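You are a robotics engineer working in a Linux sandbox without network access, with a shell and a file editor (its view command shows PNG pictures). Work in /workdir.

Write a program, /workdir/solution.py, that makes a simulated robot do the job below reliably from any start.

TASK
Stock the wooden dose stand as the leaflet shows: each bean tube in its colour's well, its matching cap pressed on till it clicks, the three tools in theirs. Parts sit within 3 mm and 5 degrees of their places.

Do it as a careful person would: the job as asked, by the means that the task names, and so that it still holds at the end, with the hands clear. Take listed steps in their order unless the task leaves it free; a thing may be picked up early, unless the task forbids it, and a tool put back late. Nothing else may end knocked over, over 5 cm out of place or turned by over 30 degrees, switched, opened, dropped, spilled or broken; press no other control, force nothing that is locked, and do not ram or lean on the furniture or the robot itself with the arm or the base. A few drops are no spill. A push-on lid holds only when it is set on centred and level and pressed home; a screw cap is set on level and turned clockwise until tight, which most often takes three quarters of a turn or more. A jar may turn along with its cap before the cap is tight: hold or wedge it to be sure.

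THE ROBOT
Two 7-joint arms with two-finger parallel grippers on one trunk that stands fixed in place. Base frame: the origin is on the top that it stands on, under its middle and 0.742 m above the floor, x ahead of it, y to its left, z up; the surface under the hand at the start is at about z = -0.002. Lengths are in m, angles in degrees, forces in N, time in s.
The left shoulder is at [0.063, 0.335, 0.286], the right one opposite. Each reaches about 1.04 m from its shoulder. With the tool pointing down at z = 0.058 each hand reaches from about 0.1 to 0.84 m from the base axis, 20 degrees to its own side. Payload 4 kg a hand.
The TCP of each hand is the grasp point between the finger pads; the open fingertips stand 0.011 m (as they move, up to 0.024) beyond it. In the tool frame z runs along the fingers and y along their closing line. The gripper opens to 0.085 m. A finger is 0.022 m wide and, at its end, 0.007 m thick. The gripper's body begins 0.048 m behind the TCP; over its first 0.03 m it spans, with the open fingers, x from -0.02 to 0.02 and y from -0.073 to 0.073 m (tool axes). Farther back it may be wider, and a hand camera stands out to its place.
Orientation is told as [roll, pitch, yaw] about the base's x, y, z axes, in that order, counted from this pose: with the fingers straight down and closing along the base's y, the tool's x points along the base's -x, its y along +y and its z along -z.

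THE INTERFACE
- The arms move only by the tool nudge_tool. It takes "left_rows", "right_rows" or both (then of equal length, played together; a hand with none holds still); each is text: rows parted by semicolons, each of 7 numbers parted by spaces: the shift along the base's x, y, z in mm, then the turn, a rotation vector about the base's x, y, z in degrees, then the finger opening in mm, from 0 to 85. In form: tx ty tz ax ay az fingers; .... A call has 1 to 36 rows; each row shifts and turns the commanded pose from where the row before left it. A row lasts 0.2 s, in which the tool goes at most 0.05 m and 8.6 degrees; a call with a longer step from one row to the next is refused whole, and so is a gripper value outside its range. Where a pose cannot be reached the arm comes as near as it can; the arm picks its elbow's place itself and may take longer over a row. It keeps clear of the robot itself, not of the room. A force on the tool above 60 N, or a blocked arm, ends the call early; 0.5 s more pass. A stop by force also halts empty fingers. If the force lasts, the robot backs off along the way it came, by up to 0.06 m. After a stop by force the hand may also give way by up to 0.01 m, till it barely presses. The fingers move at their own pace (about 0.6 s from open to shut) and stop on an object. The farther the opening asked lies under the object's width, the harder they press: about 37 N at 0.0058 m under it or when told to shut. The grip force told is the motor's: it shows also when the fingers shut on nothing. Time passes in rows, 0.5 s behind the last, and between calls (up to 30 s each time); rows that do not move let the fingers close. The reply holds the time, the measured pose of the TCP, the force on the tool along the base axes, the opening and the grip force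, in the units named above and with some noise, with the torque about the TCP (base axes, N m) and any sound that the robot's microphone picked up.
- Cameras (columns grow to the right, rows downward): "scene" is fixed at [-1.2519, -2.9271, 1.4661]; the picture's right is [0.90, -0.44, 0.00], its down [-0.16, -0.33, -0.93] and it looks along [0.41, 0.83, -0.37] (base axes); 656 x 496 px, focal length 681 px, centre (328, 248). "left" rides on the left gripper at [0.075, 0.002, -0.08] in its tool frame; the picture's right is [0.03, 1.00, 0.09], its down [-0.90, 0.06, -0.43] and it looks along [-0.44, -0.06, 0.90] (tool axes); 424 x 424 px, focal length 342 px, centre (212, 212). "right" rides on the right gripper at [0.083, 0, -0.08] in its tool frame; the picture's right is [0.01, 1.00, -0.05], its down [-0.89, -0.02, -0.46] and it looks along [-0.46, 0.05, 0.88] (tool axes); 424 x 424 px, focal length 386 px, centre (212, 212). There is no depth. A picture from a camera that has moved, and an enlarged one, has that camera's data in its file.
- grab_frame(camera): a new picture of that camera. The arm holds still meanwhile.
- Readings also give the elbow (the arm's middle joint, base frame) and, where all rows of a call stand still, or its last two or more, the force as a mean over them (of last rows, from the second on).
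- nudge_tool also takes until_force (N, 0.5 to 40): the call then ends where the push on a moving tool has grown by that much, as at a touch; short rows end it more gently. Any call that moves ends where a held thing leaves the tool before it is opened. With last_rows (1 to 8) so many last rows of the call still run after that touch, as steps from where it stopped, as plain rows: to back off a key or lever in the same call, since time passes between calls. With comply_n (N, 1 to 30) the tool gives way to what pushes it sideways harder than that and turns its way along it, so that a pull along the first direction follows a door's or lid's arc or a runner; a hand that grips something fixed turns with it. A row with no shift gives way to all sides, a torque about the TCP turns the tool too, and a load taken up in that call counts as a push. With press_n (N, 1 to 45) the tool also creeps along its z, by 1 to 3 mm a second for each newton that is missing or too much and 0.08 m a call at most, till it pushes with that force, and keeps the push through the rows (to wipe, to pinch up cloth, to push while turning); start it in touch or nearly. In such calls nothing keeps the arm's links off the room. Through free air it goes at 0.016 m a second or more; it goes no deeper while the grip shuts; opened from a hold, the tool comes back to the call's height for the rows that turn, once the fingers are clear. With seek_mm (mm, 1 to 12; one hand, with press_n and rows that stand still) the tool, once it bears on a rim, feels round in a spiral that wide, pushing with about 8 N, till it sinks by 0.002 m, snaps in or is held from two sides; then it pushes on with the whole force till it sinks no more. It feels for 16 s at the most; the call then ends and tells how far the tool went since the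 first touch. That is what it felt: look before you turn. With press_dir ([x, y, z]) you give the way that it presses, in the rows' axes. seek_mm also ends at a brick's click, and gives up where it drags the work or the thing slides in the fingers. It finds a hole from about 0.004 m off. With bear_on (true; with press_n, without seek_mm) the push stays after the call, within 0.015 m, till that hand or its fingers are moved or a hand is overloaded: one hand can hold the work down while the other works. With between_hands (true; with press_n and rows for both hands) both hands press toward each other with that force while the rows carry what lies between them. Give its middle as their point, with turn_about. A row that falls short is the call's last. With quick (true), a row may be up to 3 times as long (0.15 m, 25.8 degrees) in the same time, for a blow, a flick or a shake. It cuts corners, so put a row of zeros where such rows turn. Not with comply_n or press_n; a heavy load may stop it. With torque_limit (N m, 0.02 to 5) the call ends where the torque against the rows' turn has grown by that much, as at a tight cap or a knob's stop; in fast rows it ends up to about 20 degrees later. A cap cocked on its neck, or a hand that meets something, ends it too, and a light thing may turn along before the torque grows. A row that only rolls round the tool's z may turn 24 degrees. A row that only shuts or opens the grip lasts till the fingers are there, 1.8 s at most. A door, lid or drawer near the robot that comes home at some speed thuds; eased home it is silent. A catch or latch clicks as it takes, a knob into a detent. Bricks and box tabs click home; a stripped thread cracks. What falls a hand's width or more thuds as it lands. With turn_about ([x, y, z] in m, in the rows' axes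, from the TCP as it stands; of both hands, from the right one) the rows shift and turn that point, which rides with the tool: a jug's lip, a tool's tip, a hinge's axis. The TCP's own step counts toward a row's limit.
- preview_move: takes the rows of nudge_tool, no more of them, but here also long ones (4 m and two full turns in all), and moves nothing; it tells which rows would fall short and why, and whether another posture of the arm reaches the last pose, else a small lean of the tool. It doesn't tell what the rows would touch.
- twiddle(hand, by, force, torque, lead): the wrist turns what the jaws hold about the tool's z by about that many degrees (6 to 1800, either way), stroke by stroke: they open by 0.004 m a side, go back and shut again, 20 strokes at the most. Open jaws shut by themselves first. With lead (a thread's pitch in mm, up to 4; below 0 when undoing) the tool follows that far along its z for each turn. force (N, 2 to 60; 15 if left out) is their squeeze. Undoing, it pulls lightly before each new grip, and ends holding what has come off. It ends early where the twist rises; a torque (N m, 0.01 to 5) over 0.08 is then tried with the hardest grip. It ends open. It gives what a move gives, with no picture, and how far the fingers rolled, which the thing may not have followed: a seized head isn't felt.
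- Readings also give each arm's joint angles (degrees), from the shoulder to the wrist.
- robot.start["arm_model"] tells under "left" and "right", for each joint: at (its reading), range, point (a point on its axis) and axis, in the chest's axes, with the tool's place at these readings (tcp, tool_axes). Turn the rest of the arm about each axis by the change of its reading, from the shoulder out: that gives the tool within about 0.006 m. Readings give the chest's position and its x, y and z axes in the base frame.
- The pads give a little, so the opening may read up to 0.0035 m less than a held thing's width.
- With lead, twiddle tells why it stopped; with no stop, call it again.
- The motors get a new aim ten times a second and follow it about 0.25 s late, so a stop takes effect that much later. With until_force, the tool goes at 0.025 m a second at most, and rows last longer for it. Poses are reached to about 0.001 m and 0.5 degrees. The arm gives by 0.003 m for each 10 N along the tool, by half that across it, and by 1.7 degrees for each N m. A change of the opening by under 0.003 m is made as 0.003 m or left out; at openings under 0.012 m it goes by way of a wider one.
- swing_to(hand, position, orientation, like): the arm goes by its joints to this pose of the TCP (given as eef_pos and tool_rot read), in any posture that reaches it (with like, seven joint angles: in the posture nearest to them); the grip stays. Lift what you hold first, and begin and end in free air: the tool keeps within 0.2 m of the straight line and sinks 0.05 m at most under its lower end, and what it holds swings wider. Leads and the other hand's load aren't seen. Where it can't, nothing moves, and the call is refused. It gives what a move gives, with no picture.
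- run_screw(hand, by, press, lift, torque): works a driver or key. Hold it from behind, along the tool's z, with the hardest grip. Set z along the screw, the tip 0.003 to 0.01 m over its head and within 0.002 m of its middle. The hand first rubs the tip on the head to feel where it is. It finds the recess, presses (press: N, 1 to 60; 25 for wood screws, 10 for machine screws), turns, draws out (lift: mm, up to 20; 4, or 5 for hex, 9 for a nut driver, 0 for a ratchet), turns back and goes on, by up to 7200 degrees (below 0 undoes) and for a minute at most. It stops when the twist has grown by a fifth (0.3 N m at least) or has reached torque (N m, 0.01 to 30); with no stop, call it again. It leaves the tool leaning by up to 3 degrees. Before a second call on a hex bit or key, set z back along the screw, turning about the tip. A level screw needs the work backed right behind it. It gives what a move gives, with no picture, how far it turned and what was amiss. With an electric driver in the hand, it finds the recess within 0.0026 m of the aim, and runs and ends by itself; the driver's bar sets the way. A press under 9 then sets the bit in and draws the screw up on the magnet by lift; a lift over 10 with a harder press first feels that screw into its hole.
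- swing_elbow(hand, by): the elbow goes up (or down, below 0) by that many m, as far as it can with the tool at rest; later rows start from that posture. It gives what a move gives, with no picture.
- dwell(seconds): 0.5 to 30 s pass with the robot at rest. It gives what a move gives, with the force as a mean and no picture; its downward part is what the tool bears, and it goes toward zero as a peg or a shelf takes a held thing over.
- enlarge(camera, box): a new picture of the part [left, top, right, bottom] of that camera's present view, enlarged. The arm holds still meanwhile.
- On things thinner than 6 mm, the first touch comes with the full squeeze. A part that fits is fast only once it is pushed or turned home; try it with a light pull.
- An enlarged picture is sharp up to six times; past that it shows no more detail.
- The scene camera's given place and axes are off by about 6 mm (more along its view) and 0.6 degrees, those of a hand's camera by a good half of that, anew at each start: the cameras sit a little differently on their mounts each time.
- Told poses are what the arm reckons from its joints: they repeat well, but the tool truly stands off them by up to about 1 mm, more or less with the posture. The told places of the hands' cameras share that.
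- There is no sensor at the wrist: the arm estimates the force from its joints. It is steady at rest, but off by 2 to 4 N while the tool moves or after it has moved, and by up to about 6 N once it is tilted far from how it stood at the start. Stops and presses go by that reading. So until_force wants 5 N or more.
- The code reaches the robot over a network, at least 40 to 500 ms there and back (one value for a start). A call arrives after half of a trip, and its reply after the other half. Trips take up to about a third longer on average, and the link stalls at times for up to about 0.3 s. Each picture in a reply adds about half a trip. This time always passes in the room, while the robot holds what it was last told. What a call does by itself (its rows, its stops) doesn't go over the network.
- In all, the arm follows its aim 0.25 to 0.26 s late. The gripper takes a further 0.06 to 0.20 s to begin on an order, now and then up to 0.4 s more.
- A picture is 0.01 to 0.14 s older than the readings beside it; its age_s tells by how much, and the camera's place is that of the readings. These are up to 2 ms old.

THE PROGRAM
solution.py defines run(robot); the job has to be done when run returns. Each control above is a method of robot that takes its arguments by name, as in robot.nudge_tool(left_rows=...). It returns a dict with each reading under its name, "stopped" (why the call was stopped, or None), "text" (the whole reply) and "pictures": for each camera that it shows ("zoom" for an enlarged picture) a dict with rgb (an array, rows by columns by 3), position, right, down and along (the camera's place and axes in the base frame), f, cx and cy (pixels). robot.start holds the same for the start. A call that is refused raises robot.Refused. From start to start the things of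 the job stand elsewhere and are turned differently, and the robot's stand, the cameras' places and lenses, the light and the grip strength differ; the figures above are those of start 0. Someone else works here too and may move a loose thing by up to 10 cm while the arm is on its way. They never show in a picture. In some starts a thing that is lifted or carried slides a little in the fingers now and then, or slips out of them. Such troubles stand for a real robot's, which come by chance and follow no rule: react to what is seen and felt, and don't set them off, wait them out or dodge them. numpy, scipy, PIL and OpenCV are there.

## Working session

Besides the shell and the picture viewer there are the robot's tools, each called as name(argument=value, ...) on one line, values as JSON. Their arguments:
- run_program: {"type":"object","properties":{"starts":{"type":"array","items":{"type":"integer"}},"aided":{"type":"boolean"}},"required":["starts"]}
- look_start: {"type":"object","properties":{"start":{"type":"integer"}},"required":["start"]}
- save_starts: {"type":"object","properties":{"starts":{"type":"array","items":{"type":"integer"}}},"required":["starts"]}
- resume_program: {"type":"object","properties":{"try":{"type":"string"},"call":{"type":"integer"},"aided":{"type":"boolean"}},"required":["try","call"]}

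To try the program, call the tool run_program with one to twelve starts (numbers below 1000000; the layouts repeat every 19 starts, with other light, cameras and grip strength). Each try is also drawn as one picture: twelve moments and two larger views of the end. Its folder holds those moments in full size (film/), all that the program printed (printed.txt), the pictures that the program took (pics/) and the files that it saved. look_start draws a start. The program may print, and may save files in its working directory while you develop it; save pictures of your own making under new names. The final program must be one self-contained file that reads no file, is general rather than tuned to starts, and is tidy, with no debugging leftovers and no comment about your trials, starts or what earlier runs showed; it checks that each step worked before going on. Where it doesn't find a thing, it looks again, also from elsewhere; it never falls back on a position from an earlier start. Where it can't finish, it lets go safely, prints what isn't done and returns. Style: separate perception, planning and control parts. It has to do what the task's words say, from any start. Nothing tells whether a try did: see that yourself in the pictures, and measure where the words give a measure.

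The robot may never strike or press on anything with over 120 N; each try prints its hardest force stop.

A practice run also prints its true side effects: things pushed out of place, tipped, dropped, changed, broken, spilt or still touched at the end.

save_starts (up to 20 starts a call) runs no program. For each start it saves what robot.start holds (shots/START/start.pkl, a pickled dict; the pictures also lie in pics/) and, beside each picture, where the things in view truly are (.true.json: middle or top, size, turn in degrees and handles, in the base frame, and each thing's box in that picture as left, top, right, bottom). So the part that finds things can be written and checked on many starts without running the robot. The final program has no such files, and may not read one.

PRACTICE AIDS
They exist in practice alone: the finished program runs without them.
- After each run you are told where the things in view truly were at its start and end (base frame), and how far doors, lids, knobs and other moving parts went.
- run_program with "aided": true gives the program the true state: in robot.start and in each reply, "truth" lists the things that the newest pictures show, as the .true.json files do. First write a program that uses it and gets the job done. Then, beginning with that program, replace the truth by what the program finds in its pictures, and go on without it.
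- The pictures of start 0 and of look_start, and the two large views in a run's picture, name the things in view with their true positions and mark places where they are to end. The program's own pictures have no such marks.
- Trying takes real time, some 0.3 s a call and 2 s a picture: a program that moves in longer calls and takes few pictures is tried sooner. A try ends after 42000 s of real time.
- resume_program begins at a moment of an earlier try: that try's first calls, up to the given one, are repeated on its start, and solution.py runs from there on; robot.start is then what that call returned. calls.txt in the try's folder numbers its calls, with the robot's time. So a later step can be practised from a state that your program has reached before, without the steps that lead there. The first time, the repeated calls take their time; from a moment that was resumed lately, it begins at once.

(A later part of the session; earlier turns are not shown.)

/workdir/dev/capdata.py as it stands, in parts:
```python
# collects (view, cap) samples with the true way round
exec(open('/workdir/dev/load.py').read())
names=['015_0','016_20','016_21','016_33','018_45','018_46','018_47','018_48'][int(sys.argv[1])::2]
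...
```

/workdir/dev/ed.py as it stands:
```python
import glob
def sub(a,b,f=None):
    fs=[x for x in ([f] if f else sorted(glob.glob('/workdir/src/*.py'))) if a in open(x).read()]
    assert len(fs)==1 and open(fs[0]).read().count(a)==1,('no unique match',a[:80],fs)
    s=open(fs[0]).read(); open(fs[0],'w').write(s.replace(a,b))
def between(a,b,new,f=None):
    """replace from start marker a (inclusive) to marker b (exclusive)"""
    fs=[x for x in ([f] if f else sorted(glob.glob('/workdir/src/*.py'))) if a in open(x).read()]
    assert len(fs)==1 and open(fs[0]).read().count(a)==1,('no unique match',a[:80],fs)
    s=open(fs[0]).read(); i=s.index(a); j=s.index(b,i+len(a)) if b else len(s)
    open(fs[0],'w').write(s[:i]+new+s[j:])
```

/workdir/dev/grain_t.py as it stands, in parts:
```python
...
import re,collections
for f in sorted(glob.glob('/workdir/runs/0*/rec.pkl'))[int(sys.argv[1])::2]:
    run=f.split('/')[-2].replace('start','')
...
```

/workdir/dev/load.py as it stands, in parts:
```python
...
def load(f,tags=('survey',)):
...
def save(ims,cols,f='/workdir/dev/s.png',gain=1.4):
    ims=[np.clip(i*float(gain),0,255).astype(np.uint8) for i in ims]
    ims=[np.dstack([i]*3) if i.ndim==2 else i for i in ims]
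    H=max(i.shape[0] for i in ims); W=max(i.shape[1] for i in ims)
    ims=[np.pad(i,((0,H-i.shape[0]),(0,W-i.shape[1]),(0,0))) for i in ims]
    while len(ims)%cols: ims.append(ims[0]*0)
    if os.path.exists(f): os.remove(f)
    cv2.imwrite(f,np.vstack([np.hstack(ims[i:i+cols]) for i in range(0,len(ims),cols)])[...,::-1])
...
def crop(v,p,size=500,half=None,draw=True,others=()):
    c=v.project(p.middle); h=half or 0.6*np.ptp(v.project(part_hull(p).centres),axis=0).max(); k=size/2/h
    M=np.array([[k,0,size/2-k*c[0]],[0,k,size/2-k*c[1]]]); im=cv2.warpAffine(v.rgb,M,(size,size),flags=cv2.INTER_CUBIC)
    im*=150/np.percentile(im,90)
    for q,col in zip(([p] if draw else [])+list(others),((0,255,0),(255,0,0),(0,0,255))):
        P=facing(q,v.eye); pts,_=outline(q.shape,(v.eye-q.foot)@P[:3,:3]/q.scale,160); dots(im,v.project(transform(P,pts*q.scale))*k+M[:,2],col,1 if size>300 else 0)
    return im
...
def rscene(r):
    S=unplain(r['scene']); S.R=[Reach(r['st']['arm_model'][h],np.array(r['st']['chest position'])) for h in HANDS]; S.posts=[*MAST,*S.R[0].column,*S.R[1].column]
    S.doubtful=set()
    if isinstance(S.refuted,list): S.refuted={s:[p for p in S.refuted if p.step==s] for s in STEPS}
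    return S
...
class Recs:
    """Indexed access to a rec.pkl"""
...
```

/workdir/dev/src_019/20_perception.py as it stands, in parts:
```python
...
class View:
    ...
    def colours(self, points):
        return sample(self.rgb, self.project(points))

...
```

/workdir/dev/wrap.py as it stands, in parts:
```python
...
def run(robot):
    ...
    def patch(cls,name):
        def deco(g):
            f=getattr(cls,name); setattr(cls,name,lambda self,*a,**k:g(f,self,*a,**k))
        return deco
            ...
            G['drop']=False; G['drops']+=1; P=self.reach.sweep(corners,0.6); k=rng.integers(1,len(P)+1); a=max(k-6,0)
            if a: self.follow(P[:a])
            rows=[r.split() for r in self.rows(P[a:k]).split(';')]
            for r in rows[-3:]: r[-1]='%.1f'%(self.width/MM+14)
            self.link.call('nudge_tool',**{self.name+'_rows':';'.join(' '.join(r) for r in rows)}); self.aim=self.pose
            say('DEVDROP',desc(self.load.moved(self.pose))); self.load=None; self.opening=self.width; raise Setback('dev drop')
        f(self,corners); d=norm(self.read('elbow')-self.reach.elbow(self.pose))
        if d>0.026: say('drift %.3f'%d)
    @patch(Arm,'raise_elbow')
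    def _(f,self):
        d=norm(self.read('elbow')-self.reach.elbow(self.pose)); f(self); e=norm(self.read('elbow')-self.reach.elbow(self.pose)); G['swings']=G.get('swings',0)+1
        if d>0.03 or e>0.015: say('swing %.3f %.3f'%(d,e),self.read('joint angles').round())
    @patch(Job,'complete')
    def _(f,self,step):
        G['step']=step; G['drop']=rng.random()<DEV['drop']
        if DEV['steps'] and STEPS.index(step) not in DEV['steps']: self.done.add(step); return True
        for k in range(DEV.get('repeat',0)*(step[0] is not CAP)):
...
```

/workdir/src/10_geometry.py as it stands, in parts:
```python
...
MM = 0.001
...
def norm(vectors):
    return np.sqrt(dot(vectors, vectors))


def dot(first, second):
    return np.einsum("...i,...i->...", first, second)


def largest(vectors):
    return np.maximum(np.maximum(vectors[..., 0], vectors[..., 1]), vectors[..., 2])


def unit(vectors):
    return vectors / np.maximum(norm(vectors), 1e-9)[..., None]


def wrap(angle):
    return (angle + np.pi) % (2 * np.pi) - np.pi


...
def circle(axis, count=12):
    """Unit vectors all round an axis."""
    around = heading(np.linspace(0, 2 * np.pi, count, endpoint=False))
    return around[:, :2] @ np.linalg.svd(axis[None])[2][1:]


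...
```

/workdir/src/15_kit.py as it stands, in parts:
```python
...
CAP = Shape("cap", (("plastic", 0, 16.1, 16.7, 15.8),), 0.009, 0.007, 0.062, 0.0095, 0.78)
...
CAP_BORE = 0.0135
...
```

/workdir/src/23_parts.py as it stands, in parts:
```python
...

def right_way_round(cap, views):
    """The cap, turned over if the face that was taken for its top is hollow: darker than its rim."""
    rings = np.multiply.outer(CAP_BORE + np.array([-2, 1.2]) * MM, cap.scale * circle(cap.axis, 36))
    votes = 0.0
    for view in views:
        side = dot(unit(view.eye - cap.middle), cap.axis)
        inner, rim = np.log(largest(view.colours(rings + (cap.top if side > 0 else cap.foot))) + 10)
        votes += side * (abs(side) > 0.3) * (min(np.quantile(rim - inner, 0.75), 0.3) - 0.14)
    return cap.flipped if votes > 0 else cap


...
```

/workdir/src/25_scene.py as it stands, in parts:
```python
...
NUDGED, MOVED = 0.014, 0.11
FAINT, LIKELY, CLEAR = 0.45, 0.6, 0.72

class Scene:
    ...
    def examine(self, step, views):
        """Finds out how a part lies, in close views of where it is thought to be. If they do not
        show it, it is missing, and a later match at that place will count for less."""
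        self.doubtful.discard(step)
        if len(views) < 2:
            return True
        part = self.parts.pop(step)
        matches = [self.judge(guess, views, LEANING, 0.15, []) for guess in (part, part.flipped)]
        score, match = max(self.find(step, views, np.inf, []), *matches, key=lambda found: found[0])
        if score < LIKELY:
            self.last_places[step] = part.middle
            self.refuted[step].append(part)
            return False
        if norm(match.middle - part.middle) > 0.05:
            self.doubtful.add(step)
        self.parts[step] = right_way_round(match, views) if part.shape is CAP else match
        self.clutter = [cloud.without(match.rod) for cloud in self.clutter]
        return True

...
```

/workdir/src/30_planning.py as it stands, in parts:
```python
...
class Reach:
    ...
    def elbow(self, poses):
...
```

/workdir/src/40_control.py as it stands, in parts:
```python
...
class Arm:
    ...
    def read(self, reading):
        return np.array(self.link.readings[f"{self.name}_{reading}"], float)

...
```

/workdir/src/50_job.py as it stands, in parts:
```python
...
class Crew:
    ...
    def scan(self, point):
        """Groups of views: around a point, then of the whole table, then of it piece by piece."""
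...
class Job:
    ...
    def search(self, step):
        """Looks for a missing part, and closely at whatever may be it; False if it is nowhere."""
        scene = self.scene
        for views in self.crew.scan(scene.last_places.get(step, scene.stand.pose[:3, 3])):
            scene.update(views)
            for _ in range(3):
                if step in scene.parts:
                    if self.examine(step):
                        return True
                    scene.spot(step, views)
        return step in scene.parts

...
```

```bash
cd /workdir && cat > /tmp/e.py <<'E'
exec(open('/workdir/dev/ed.py').read())
sub("FAINT, LIKELY, CLEAR = 0.45, 0.6, 0.72","FAINT, LIKELY, CLEAR = 0.4, 0.51, 0.72")
sub('''        scene = self.scene
        for views in self.crew.scan(''','''        scene = self.scene
        scene.refuted[step].clear()
        for views in self.crew.scan(''')
sub("right_way_round(match, views) if","right_way_round(match, views, part.axis) if")
sub('''def right_way_round(cap, views):
    """The cap, turned over if the face that was taken for its top is hollow: darker than its rim."""''','''def right_way_round(cap, views, former_axis):
    """The cap, turned over if the face that was taken for its top is hollow: darker than its rim.
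    Where the views leave it open, its former axis holds."""''')
sub("    votes = 0.0\n","    votes = -0.03 * dot(cap.axis, former_axis)\n")
W='/workdir/dev/wrap.py'
sub("    @patch(Arm,'raise_elbow')","""    LEG=open('legs.pkl','wb')
    @patch(Arm,'follow')
    def _(f,self,poses,**k):
        q=self.read('joint angles'); r=f(self,poses,**k)
        if len(poses) and norm(self.read('elbow')-self.reach.elbow(self.pose))>0.028: pickle.dump((self.name,q,np.array(poses),self.read('joint angles'),self.read('elbow'),'/'.join(G['tag'])),LEG); LEG.flush()
        return r
    @patch(Arm,'raise_elbow')""",W)
sub("if d>0.03 or e>0.015: say","if d>0.04 or e>0.02: say",W)
E
python3 /tmp/e.py; cat dev/capdata.py | head -30; cat > /tmp/x.py <<'E'
exec(open('/workdir/dev/load.py').read())
import re
for f in sorted(glob.glob('/workdir/runs/0*/rec.pkl')):
    run=f.split('/')[-2].replace('start','')
    if run<'019': continue
    R=Recs(run); s=open(f[:-7]+'log.txt').read()
    for m in re.finditer(r'examine (cap\d) v(\d+)-(\d+) True .*true-seen \[(.*)\] tilt (\d+)',s):
        a,b=int(m[2]),int(m[3])
        if b+1>=len(R) or (run=='019_50' and a>244) or (run=='019_52' and a>75): continue
        cap=rscene(R[b+1]).parts[CAP,int(m[1][-1])]; o=[]; votes=0
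        rings = np.multiply.outer(CAP_BORE + np.array([-2, 1.2]) * MM, cap.scale * circle(cap.axis, 36))
        for view in map(rview,R[a:b+1]):
            side = dot(unit(view.eye - cap.middle), cap.axis)
            inner, rim = np.log(largest(view.colours(rings + (cap.top if side > 0 else cap.foot))) + 10); q=np.quantile(rim-inner,0.75); o.append('%.2f:%.2f'%(side,q)); votes+=side*(abs(side)>0.3)*(min(q,0.3)-0.14)
        print(run,a,m[1],m[5],'%.2f'%votes,*o)
E
python3 /tmp/x.py
```

```text
# collects (view, cap) samples with the true way round
exec(open('/workdir/dev/load.py').read())
names=['015_0','016_20','016_21','016_33','018_45','018_46','018_47','018_48'][int(sys.argv[1])::2]
out=[]
for name in names:
    R=Recs(name); cnt={}
    for n in range(18,len(R)):
        st=R.I[n][2]
        if not st or st[0][1]!='cap': continue
        r=R[n]; S=rscene(r); step=unplain(st); p=S.parts.get(step)
        if p is None or r['load']: continue
        t=rtrue(r,p)
        if not t or norm(np.array(t['centre'])-p.middle)>0.004: continue
        v=rview(r)
        if not v.shows(p.middle): continue
        key=(step[1],tuple((np.array(t['centre'])/0.01).round()),t['tilt'],tuple((v.eye/0.02).round())); cnt[key]=cnt.get(key,0)+1
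        if cnt[key]>1: continue
        out.append((name,n,t['tilt']))
pickle.dump(out,open(f'/tmp/cap{sys.argv[1]}.pkl','wb'))
import collections
print(collections.Counter((a,c) for a,b,c in out))
019_49 62 cap2 0 -0.41 0.83:0.03 1.00:0.02 0.82:0.03 0.82:-0.00
019_49 76 cap3 180 -0.56 -0.83:0.61 -1.00:0.66 -0.82:0.54 -0.82:0.44
019_49 82 cap3 90 -0.01 -0.61:0.21 -0.39:0.21 0.37:0.38 0.07:0.07
019_49 88 cap3 90 -0.01 -0.61:0.19 -0.38:0.23 0.38:0.37 0.07:0.04
019_49 94 cap3 90 -0.03 -0.62:0.21 -0.38:0.25 0.38:0.35 0.07:0.07
019_49 100 cap3 90 -0.01 -0.62:0.23 -0.39:0.18 0.37:0.35 0.07:0.07
019_49 106 cap3 90 -0.04 -0.62:0.25 -0.39:0.23 0.37:0.36 0.07:0.06
019_49 112 cap3 90 -0.00 0.62:0.18 0.39:0.22 -0.37:0.32 -0.07:0.10
019_49 147 cap6 0 -0.39 0.86:0.01 0.68:0.02 0.95:0.02 0.68:0.03
019_49 151 cap6 0 -0.40 1.00:0.03 0.82:0.02 0.82:0.03 0.83:0.02
019_50 236 cap5 180 -0.56 -1.00:0.73 -0.84:0.51 -0.84:0.70 -0.84:0.52
019_50 240 cap5 180 -0.56 -1.00:0.62 -0.84:0.35 -0.84:0.47 -0.84:0.41
019_50 244 cap5 180 -0.55 -1.00:0.57 -0.84:0.29 -0.84:0.50 -0.84:0.38
019_51 116 cap0 0 -0.61 0.86:-0.05 0.99:-0.01 0.86:-0.04 0.86:-0.03
019_51 126 cap0 0 -0.63 0.86:-0.04 0.99:-0.02 0.86:-0.05 0.86:-0.04
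019_51 140 cap1 0 -0.57 0.86:-0.03 0.86:-0.02 0.86:-0.02 0.99:-0.01
019_52 66 cap1 0 -0.40 0.65:-0.01 0.73:-0.01 0.99:-0.00 0.70:0.06
019_52 71 cap1 0 -0.52 1.00:-0.02 0.76:0.00 0.76:-0.03 0.87:-0.01
019_52 75 cap1 0 -0.48 1.00:-0.02 0.76:-0.00 0.87:-0.02 0.76:0.05
019_53 44 cap0 0 -0.51 0.75:-0.03 0.85:-0.01 0.98:-0.01 0.66:-0.02
019_53 48 cap0 0 -0.57 0.75:-0.06 0.75:-0.02 0.99:-0.01 0.75:-0.06
019_54 68 cap2 0 -0.44 1.00:0.02 0.83:0.01 0.83:0.01 0.84:0.02
023_55 82 cap1 94 -0.01 0.07:0.16 -0.52:0.15 -0.29:0.08 -0.02:-0.01
023_55 95 cap1 180 -0.56 -1.00:0.58 -0.84:0.42 -0.84:0.63 -0.84:0.39
023_55 101 cap1 90 -0.11 0.14:0.10 -0.46:0.31 -0.42:0.22 0.06:0.06
023_55 114 cap2 0 -0.50 0.83:-0.00 1.00:0.01 0.83:-0.01 0.83:-0.01
023_55 144 cap5 180 -0.56 -0.83:0.42 -0.83:0.93 -1.00:0.71 -0.82:0.75
023_55 150 cap5 90 -0.07 -0.01:0.02 0.09:0.05 0.54:0.16 -0.48:0.48
023_56 53 cap1 0 -0.57 0.97:-0.02 0.70:-0.04 0.90:-0.02 0.85:-0.03
023_56 57 cap1 0 -0.57 0.80:-0.02 1.00:-0.01 0.80:-0.04 0.81:-0.05
023_59 58 cap3 0 -0.48 0.82:-0.01 1.00:0.00 0.82:0.01 0.82:0.00
023_69 53 cap1 0 -0.43 0.81:-0.00 0.77:-0.00 0.73:-0.00 0.68:-0.01
023_69 57 cap1 0 -0.46 0.99:0.00 0.75:-0.01 0.75:0.00 0.75:-0.01
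023_69 96 cap6 180 -0.52 -0.75:0.51 -0.76:0.45 -0.76:0.36 -0.99:0.51
023_69 102 cap6 90 -0.08 0.12:0.18 0.47:0.07 0.43:0.06 -0.35:0.18
023_69 107 cap6 90 -0.08 0.11:0.13 0.46:0.05 0.42:0.09 -0.35:0.19
023_70 61 cap4 0 -0.55 0.80:-0.01 1.00:-0.01 0.81:-0.02 0.81:-0.04
023_70 78 cap5 0 -0.50 0.90:-0.00 0.74:-0.00 0.96:-0.02 0.68:-0.03
023_70 82 cap5 0 -0.50 1.00:-0.02 0.81:-0.01 0.80:0.00 0.81:-0.00
023_73 104 cap4 0 -0.54 1.00:-0.02 0.82:-0.02 0.82:-0.03 0.82:0.00
```

```bash
cd /workdir && cat > /tmp/x.py <<'E'
exec(open('/workdir/dev/load.py').read())
ims=[]
for run,a,w,flip in (('019_49',82,3,1),('019_49',94,3,1),('019_49',112,3,0),('023_55',82,1,1),('023_55',101,1,0),('023_55',150,5,0),('023_69',102,6,0),('023_69',107,6,0),('023_69',96,6,0),('019_50',244,5,0),('019_49',147,6,0)):
    R=Recs(run); cap=rscene(R[a+4]).parts[CAP,w]; cap=cap.flipped if flip else cap; o=[]
    out=circle(cap.axis,36); rings = np.multiply.outer(CAP_BORE + np.array([-2, 1.2]) * MM, cap.scale * out)
    for view in map(rview,R[a:a+5]):
        ray=unit(view.eye - cap.middle); side = dot(ray, cap.axis)
        if abs(side)<0.25: continue
        inner, rim = np.log(largest(view.colours(rings + (cap.top if side > 0 else cap.foot))) + 10); d=rim-inner; k=out@ray
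        o.append('%s%.1f: %.2f %.2f %.2f %.2f'%('HF'[int(side>0)],abs(side),np.quantile(d,0.75),np.median(d),np.quantile(d[abs(k)<0.55],0.75),np.mean(d[abs(k)<0.55])))
        if a in (82,101,150,102): ims.append(crop(view,cap,240))
    print(run,a,' | '.join(o))
save(ims,6,gain=1.2)
E
python3 /tmp/x.py
```

```text
019_49 82 F0.6: 0.21 0.10 0.18 0.12 | F0.4: 0.21 0.09 0.10 0.04 | H0.4: 0.38 0.24 0.37 0.24 | H0.9: 0.41 0.12 0.41 0.16
019_49 94 F0.6: 0.21 0.13 0.15 0.07 | F0.4: 0.25 0.17 0.21 0.08 | H0.4: 0.35 0.19 0.40 0.24 | H0.9: 0.38 0.12 0.38 0.16
019_49 112 F0.6: 0.18 0.10 0.14 0.09 | F0.4: 0.22 0.13 0.17 0.14 | H0.4: 0.32 0.21 0.36 0.25 | F0.9: 0.08 0.02 0.08 0.01
023_55 82 F0.5: 0.15 0.07 0.04 0.01 | F0.3: 0.08 0.03 0.11 0.06 | H0.9: 0.39 0.31 0.39 0.32
023_55 101 H0.5: 0.31 0.15 0.44 0.24 | H0.4: 0.22 0.16 0.22 0.16 | F0.8: 0.15 0.02 0.16 0.07
023_55 150 F0.5: 0.16 0.10 0.13 0.06 | H0.5: 0.48 0.29 0.58 0.38 | F0.8: 0.03 0.01 0.03 0.03
023_69 102 F0.5: 0.07 0.02 0.04 0.01 | F0.4: 0.06 0.01 0.02 0.01 | H0.3: 0.18 0.11 0.15 0.12 | F0.8: 0.03 0.00 0.03 -0.01
023_69 107 F0.5: 0.05 0.03 0.06 0.05 | F0.4: 0.09 0.02 0.05 0.00 | H0.4: 0.19 0.11 0.28 0.12 | F0.8: 0.02 -0.01 0.02 -0.03
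023_69 96 H0.8: 0.51 0.39 0.56 0.47 | H0.8: 0.45 0.14 0.51 0.29 | H0.8: 0.36 0.16 0.32 0.08 | H1.0: 0.51 0.31 0.51 0.31 | H0.4: 0.67 0.28 0.46 0.33
019_50 244 H1.0: 0.57 0.46 0.57 0.42 | H0.8: 0.29 0.17 0.29 0.11 | H0.8: 0.50 0.42 0.50 0.41 | H0.8: 0.38 0.23 0.38 0.23 | H1.0: 0.54 0.37 0.54 0.39
019_49 147 F0.9: 0.01 -0.01 0.01 -0.07 | F0.7: 0.02 -0.00 0.01 -0.00 | F0.9: 0.02 0.01 0.02 0.01 | F0.7: 0.03 0.01 0.03 0.02 | F1.0: 0.01 -0.01 0.01 -0.06
```

View /workdir/dev/s.png

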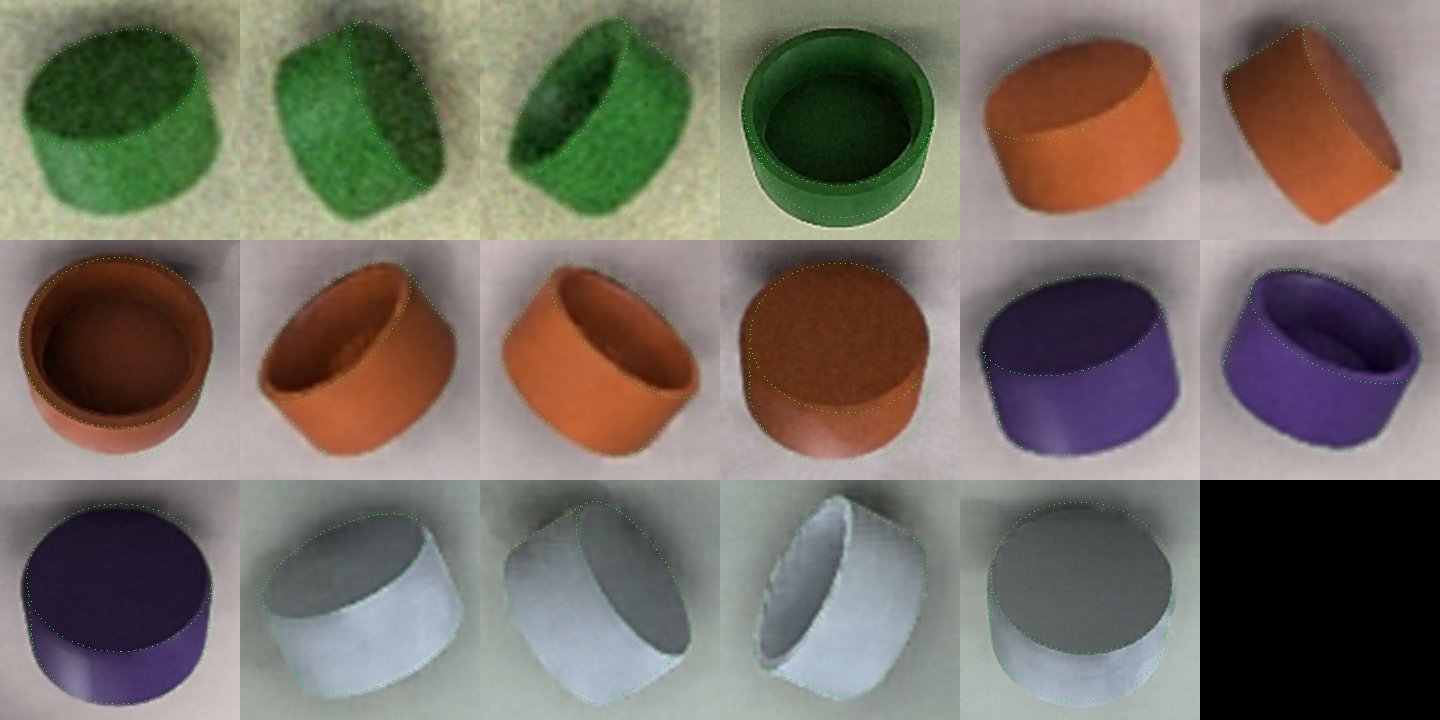

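```bash
cd /workdir && wc -l src/*.py && cat dev/build.sh && ls dev runs
```

```text
   203 src/10_geometry.py
   174 src/15_kit.py
   120 src/20_perception.py
   154 src/21_stand.py
   101 src/22_room.py
   289 src/23_parts.py
    16 src/24_clutter.py
   208 src/25_scene.py
   192 src/30_planning.py
   237 src/31_transfer.py
   161 src/40_control.py
   400 src/50_job.py
  2255 total
# usage: sh dev/build.sh ["DEV.update(...)"]   (no args: final build)
cd /workdir; if [ $# -eq 0 ]; then cat src/*.py > solution.py; else (cat src/*.py dev/wrap.py; echo "$1") > solution.py; fi; python3 -m py_compile solution.py; rm -rf __pycache__
dev:
build.sh
cache
cal.py
capdata.py
close.py
cmp.py
cover.py
data
ed.py
elbow_run.py
elbow_t.py
ep.py
eps
eps_t.py
explore_t.py
follow_t.py
grain_t.py
inhand.py
ins.py
lg.sh
lib0.py
lite.py
load.py
m0.png
m1.png
m2.png
meas.py
mkeps.py
mkroutes.py
mksights.py
mont.py
phys_run.py
plan2.py
plantest.py
prof.py
restsim.py
room.pkl
room.py
route_t.py
routes0.pkl
routes1.pkl
s.png
scene_t.py
sheet.py
show.py
sights.pkl
slide_t.py
sm.py
src_018
src_019
srch.py
stand_t.py
survey_run.py
true.pkl
two.sh
wrap.py

runs:
002_start1
003_start0
004_start0
006_start0
007_start0
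008_start5
009_start0
009_start11
009_start12
009_start14
009_start16
009_start4
009_start5
009_start6
013_start0
014_start20
014_start21
014_start25
014_start28
014_start32
014_start33
014_start34
014_start35
015_start0
016_start20
016_start21
016_start33
017_start40
017_start41
017_start43
017_start44
018_start45
018_start46
018_start47
018_start48
019_start49
019_start50
019_start51
019_start52
019_start53
019_start54
020_start50
021_start50
022_start50
023_start55
023_start56
023_start59
023_start69
023_start70
023_start73
```

```bash
cd /workdir && cat src/50_job.py
```

```text
# ==================================================================================================
# The job
# ==================================================================================================

# Stations of the left arm, in its coordinates; the right arm mirrors them.
READY = (-27, 0.30, 0.39, 117, 0)
PARK = (-16, 0.30, 0.65, 180, 40)
OUTLOOKS = ((-16, 0.30, 0.595, 180, 17), (-17, 0.41, 0.42, 107, 8), (-52, 0.29, 0.42, 142, 3),
            (-24, 0.30, 0.42, 204, 5), (-31, 0.37, 0.42, 296, 8))
# The yaw and the tilt of the left hand for close pictures of the stand.
STAND_SIGHTS = ((270, 0), (180, -15), (90, 15), (0, 0))
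SEARCH_SPOTS = lattice((0.1, 0.33, 0.56), (-0.4, -0.15, 0.1, 0.35), (0.0,))
ACTIONS_PER_STEP = 60
SETBACKS_PER_STEP = 9
LANDINGS = 8


class Crew:
    """The two arms at the table: one moves and looks while the other waits out of its way."""

    def __init__(self, robot):
        self.link = Link(robot)
        self.arms = [Arm(self.link, hand) for hand in HANDS]
        self.active = self.arms[0]
        self.scene = None

    def explore(self):
        """Gets to know the table from high above it, and the cameras' errors from the stand."""
        for arm in reversed(self.arms):
            arm.rise(max(READY[2] - arm.aim[2, 3], 0))
            arm.follow(arm.reach.sweep([arm.coordinates, arm.reach.station(*READY)]))
            self.fly(arm, arm.reach.station(*PARK))
        posts = [*MAST, *(solid for arm in self.arms for solid in arm.reach.column)]
        for _ in range(3):
            far = self.tour()
            stand = find_stand(far)
            if stand is None:
                continue
            close, tops = zip(*(self.measure_stand(arm, stand) for arm in self.arms))
            if None in tops or np.ptp(tops) > 3 * MM:
                continue
            views = [*far, *itertools.chain(*close)]
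            stand.pose[2, 3] = np.mean(tops)
            stand, errors = calibrate(views, stand)
            scene = Scene(far, stand, posts)
            if all(scene.palette.confirms(stand, group, []) for group in close):
                for arm in self.arms:
                    arm.camera_error = errors[arm.name]
                scene.survey(views)
                self.scene = scene
                return
        raise Setback("the dose stand was not found")

    @staticmethod
    def fly(arm, goal):
        """Moves straight to coordinates high over the things on the table."""
        arm.travel([arm.coordinates, goal])

    def tour(self):
        """Views of the whole table; both arms begin and end parked."""
        views = []
        for arm in self.arms:
            for station in OUTLOOKS:
                self.fly(arm, arm.reach.station(*station))
                views.append(arm.look())
            self.fly(arm, arm.reach.station(*PARK))
        return views

    def measure_stand(self, arm, stand):
        """Close views of the stand, and the height of its top as the shut fingertips feel it."""
        side, views = np.sign(arm.reach.foot[1]), []
        for yaw, tilt in np.array(STAND_SIGHTS) * DEG:
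            pose = tool_pose(stand.pose[:3, 3] + (-0.015, 0, 0.2), side * yaw, tilt)
            self.fly(arm, arm.reach.coordinates(pose))
            views.append(arm.look())
        touch = tool_pose(stand.wells[7:9].mean(axis=0) + finger_reach(0) * UP, np.pi)
        arm.opening = 0.0
        self.fly(arm, arm.reach.coordinates(shifted(touch, 0.18 * UP)))
        arm.slide(shifted(touch, 0.09 * UP))
        felt = arm.feel(shifted(touch, 0.02 * UP), 5 * MM) or arm.feel(shifted(touch, -0.02 * UP))
        arm.rest()
        top = arm.pose[2, 3] - finger_reach(0) if felt else None
        arm.slide(shifted(touch, 0.18 * UP), ROW_SHIFT)
        arm.opening = FULL_OPENING
        self.fly(arm, arm.reach.station(*PARK))
        return views, top

    def planner(self, arm, *but):
        other = self.arms[1 - self.arms.index(arm)].reach
        parked = other.body(other.pose(other.station(*PARK)))
        return Planner(arm.reach, [*self.scene.obstacles(*but), *parked], self.scene.floor)

    def go(self, arm, pose, opening=FULL_OPENING):
        """Brings an arm to a pose, and empty fingers to an opening; False if no way is clear."""
        narrow = min(arm.opening, opening)
        hulls = loaded_hulls(arm.width, arm.load) if arm.load else [hand_hull(round(narrow, 3))]
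        corners = self.planner(arm).route(arm.coordinates, arm.reach.coordinates(pose), hulls)
        if corners is None or not (arm is self.active or self.park()):
            return False
        self.active, arm.opening = arm, narrow
        arm.travel(corners)
        if not arm.load and opening > narrow:
            arm.set_fingers(opening)
        return True

    def park(self):
        reach = self.active.reach
        return self.go(self.active, reach.pose(reach.station(*PARK)))

    def approach(self, options):
        """Brings an arm over the best of these pairs of arm and contact that it has a way to."""
        def merit(option):
            arm, contact = option
            turn = abs(arm.reach.coordinates(contact.pose)[3] - arm.coordinates[3])
            return contact.merit + 0.25 * (arm is self.active) - 0.04 * turn

        while options:
            arm, best = max(options, key=merit)
            if self.go(arm, best.above, best.opening):
                return best
            options = [(other, contact) for other, contact in options if other is not arm
                       or norm(rotation_between(contact.pose, best.pose)) > 40 * DEG]
        return None

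    def look_around(self, point, distance):
        """Views of a point from several sides, by the nearer arm unless one holds a part."""
        arms = sorted(self.arms, key=lambda arm: norm(point - arm.reach.foot)
                      - 0.25 * (arm is self.active))
        views = []
        for arm in [self.active] if self.active.load else arms:
            if len(views) < 3:
                lookouts = self.planner(arm).lookouts(point, arm.mount, distance)
                views += [arm.look() for pose in lookouts if self.go(arm, pose)]
        return views

    def scan(self, point):
        """Groups of views: around a point, then of the whole table, then of it piece by piece."""
        point = point * (1, 1, 0)
        yield self.look_around(point, 0.4)
        if self.park():
            yield self.tour()
        for spot in sorted(SEARCH_SPOTS, key=lambda spot: norm(spot - point)):
            yield self.look_around(spot, 0.33)


class Job:
    """Works through the leaflet's steps, each time with the action that is due next."""

    def __init__(self, crew, done):
        self.crew = crew
        self.scene = crew.scene
        self.random = np.random.default_rng(0)
        self.done = done
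        self.failures = dict.fromkeys(STEPS, 0)
        self.setbacks = 0

    def next_step(self):
        """The step that is due, or None. One that has failed gets another turn after the others."""
        due = [(shape, well) for shape, well in STEPS if (shape, well) not in self.done
               and self.failures[shape, well] < 2 and (shape is not CAP or (TUBE, well) in self.done)]
        return min(due, key=self.failures.get, default=None)

    def work(self):
        for step in itertools.islice(iter(self.next_step, None), 3 * len(STEPS)):
            self.failures[step] += not self.complete(step)
        if self.crew.active.load:
            self.deliver(False)
        self.crew.park()

    def complete(self, step):
        """Works on a step till its part sits in its place, or is free and waits for neighbours that
        had to make room for it; False if neither comes about."""
        link, scene = self.crew.link, self.scene
        link.heard_click, self.setbacks = False, 0
        for _ in range(ACTIONS_PER_STEP):
            load, is_due = self.crew.active.load, step == self.next_step()
            try:
                if load:
                    self.deliver(load.step == step and is_due)
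                    if load.step == step and not is_due:
                        return True
                elif scene.doubtful:
                    self.examine(min(scene.doubtful, key=STEPS.index))
                elif step not in scene.parts:
                    if not self.search(step):
                        break
                elif not scene.is_seated(step):
                    if not (self.fetch(step) or self.drag(step) or self.make_room(step)):
                        raise Setback("there is no way to take it")
                elif step[0] is CAP and not link.heard_click:
                    self.press_home(step)
                else:
                    self.done.add(step)
                    return True
            except Setback as setback:
                print(f"{step_name(step)}: {setback}")
                scene.doubtful |= {step} & scene.parts.keys()
                self.setbacks += 1
                if self.setbacks == SETBACKS_PER_STEP:
                    break
        return False

    def examine(self, step):
        return self.scene.examine(step, self.crew.look_around(self.scene.parts[step].middle, 0.26))

    def search(self, step):
        """Looks for a missing part, and closely at whatever may be it; False if it is nowhere."""
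        scene = self.scene
        scene.refuted[step].clear()
        for views in self.crew.scan(scene.last_places.get(step, scene.stand.pose[:3, 3])):
            scene.update(views)
            for _ in range(3):
                if step in scene.parts:
                    if self.examine(step):
                        return True
                    scene.spot(step, views)
        return step in scene.parts

    def options(self, plan, step):
        """What a planner's method offers for a part, by either arm. After setbacks chance has a
        say, so that the same mistake is not made over and over."""
        part, seat = self.scene.parts[step], self.scene.stand.seat(*step)
        spread = 0.1 * np.clip(self.setbacks - 1, 0, 3)
        return [(arm, replace(contact, merit=self.random.normal(contact.merit, spread)))
                for arm in self.crew.arms for contact in plan(self.crew.planner(arm, step), part, seat)]

    def fetch(self, step):
        """Takes a part up; False if there is no way to it."""
        pick = self.crew.approach(self.options(Planner.picks, step))
        if pick is None:
            return False
        arm = self.crew.active
        try:
            self.pinch(arm, self.scene.parts[step], pick)
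        except Setback:
            arm.set_fingers(pick.opening)
            arm.slide(pick.above)
            raise
        with self.carrying(arm):
            arm.rise(pick.rise)
        return True

    def pinch(self, arm, planned, pick):
        """Comes down on a part and shuts the fingers on it, guided by the hand's camera."""
        def aim():
            view, part = arm.look(), self.scene.parts[planned.step]
            if view.shows(part.middle) and not self.scene.follow(part.step, [view]):
                raise Setback("it is not where it was")
            return carried_along(pick.pose, planned, self.scene.parts[part.step])

        goal = aim()
        arm.slide(shifted(goal, pick.rise * UP))
        if arm.feel(goal, 5 * MM) and arm.pose[2, 3] > goal[2, 3] + 2 * MM:
            raise Setback("the hand met something on its way down")
        arm.slide(aim() if planned.on_end else goal)
        arm.set_fingers(0.0)
        if not planned.radius < arm.width < 2 * planned.radius + 3 * MM:
            raise Setback("the fingers did not close on it")
        arm.load = pinched(self.scene.parts[planned.step], arm.pose)

    @contextmanager
    def carrying(self, arm):
        """Keeps the scene told of what an arm holds, and of where the part left the fingers."""
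        step = self.scene.held = arm.load.step
        self.scene.parts.pop(step, None)
        self.done.discard(step)
        try:
            yield
        finally:
            self.scene.last_places[step] = arm.pose[:3, 3]
            self.scene.held = step if arm.load else None

    def make_room(self, step):
        """Takes up a neighbour that is in a part's way: a loose one, or else an open tube."""
        scene = self.scene
        gaps = {other: scene.parts[step].rod.distance(part_hull(neighbour).centres).min()
                for other, neighbour in scene.parts.items()
                if other != step and (CAP, neighbour.well) not in self.done}
        near = [other for other in gaps if gaps[other] < 0.06]
        return any(map(self.fetch, sorted(near, key=lambda other: (other in self.done, gaps[other]))))

    def drag(self, step):
        """Draws a wedged part out under a fingertip; False if there is no way to do so."""
        drag = self.crew.approach(self.options(Planner.drags, step))
        if drag is None:
            return False
        part, arm = self.scene.parts[step], self.crew.active
        if not arm.feel(shifted(drag.pose, -0.01 * UP)):
            arm.slide(drag.above)
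            raise Setback("the fingertips did not find it")
        arm.rise(-2.5 * MM)
        arm.slide(shifted(arm.aim, drag.stroke), 3 * MM)
        arm.rise(0.05)
        self.scene.parts[step] = replace(part, foot=part.foot + drag.stroke / 2)
        self.scene.doubtful.add(step)
        return True

    def deliver(self, is_due):
        """Puts the held part into its seat, or else down where it can be taken in a better way."""
        arm = self.crew.active
        with self.carrying(arm):
            if not (is_due and self.insert(arm)):
                self.lay_over(arm)

    def hover(self, arm):
        """Brings the held part over its seat; the setting that is meant, or None."""
        planner = self.crew.planner(arm, (TUBE, arm.load.well))
        settings = planner.settings(arm.load, self.scene.stand.seat(*arm.load.step))
        return self.crew.approach([(arm, setting) for setting in settings])

    def sight(self, arm, on_rim):
        """Measures the stand and the held part in one picture; the part may rest on its seat's rim."""
        scene, view = self.scene, arm.look()
        part = arm.load.moved(arm.pose)
        found = scene.follow_stand([view], NUDGED, [part.rod])
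        if on_rim:
            rim = scene.stand.seat(*part.step).at(part.shape.seat_depth)
            part = replace(part, foot=np.r_[part.foot[:2], rim[2]])
        part = follow_load(part, view, scene.stand, yaw_and_tilt(arm.pose)[0], on_rim)
        arm.load = part.moved(np.linalg.inv(arm.pose))
        if not (found or scene.locate_stand(self.crew.look_around(scene.stand.pose[:3, 3], 0.4))):
            raise Setback("the stand is not where it was")

    def insert(self, arm):
        """Lowers the held part into its seat and lets go; False if it does not go in. Where it
        lands on the rim it is lifted and aimed anew; feeling round may drag the loose stand along,
        so that comes last."""
        scene, step, depth = self.scene, arm.load.step, arm.load.shape.seat_depth
        if self.hover(arm) is None:
            return False
        on_rim = False
        for attempt in range(LANDINGS):
            self.sight(arm, on_rim)
            setting = self.hover(arm)
            if setting is None:
                return False
            entered = setting.pose[2, 3] + 0.4 * depth
            on_rim = arm.land(shifted(setting.pose, (depth + 3 * MM) * UP), depth + 0.011)
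            if on_rim and arm.pose[2, 3] > entered and attempt >= LANDINGS / 2:
                arm.seek()
            if on_rim and arm.pose[2, 3] <= entered:
                self.let_go(arm, setting, scene.stand.seat(*step))
                self.check_seated(arm, step)
                return True
        return False

    def check_seated(self, arm, step):
        view = arm.look()
        self.scene.follow_stand([view], NUDGED)
        if not (self.scene.follow(step, [view]) and self.scene.is_seated(step)):
            raise Setback("it is not seen in its seat")

    def lay_over(self, arm):
        seat = self.scene.stand.seat(*arm.load.step)
        planners = [self.crew.planner(either) for either in self.crew.arms]
        layovers = self.crew.planner(arm).layovers(arm.load, seat, planners, self.random)
        layover = self.crew.approach([(arm, layover) for layover in layovers])
        if layover is None:
            raise Setback("there is no free spot to put it on")
        arm.feel(shifted(layover.pose, -0.035 * UP))
        part = arm.load.moved(arm.pose)
        self.let_go(arm, layover, part)
        self.scene.doubtful.add(part.step)

    def let_go(self, arm, contact, part):
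        """Opens the fingers from a part that now rests there, and lifts them clear of it."""
        arm.load, self.scene.parts[part.step] = None, part
        arm.set_fingers(contact.opening)
        arm.rise(clearing_rise(part, arm.pose))

    def press_home(self, step):
        """Presses a cap down with the shut fingertips till it clicks."""
        cap, arm = self.scene.stand.seat(*step), self.crew.active
        poses = tool_pose(cap.top + finger_reach(0) * UP, YAWS)
        presses = self.crew.planner(arm, step).rate(poses, 0.0, 0.015)
        press = self.crew.approach([(arm, press) for press in presses])
        if press is None:
            raise Setback("there is no way to press it")
        if arm.feel(shifted(press.pose, -5 * MM * UP)) and arm.pose[2, 3] < press.pose[2, 3] + 5 * MM:
            arm.press_till_click()
        arm.rise(0.04)
        if not self.crew.link.heard_click:
            raise Setback("it did not click")


def step_name(step):
    shape, well = step
    return f"{COLOURS[well]} {shape.name}" if well < len(COLOURS) else shape.name


def run(robot):
    done = set()
    try:
        crew = Crew(robot)
        crew.explore()
        Job(crew, done).work()
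    except Setback as setback:
        print(f"Stopped: {setback}")
    undone = [step_name(step) for step in STEPS if step not in done]
    print("Not done: " + ", ".join(undone) if undone else "The stand is stocked.")
```

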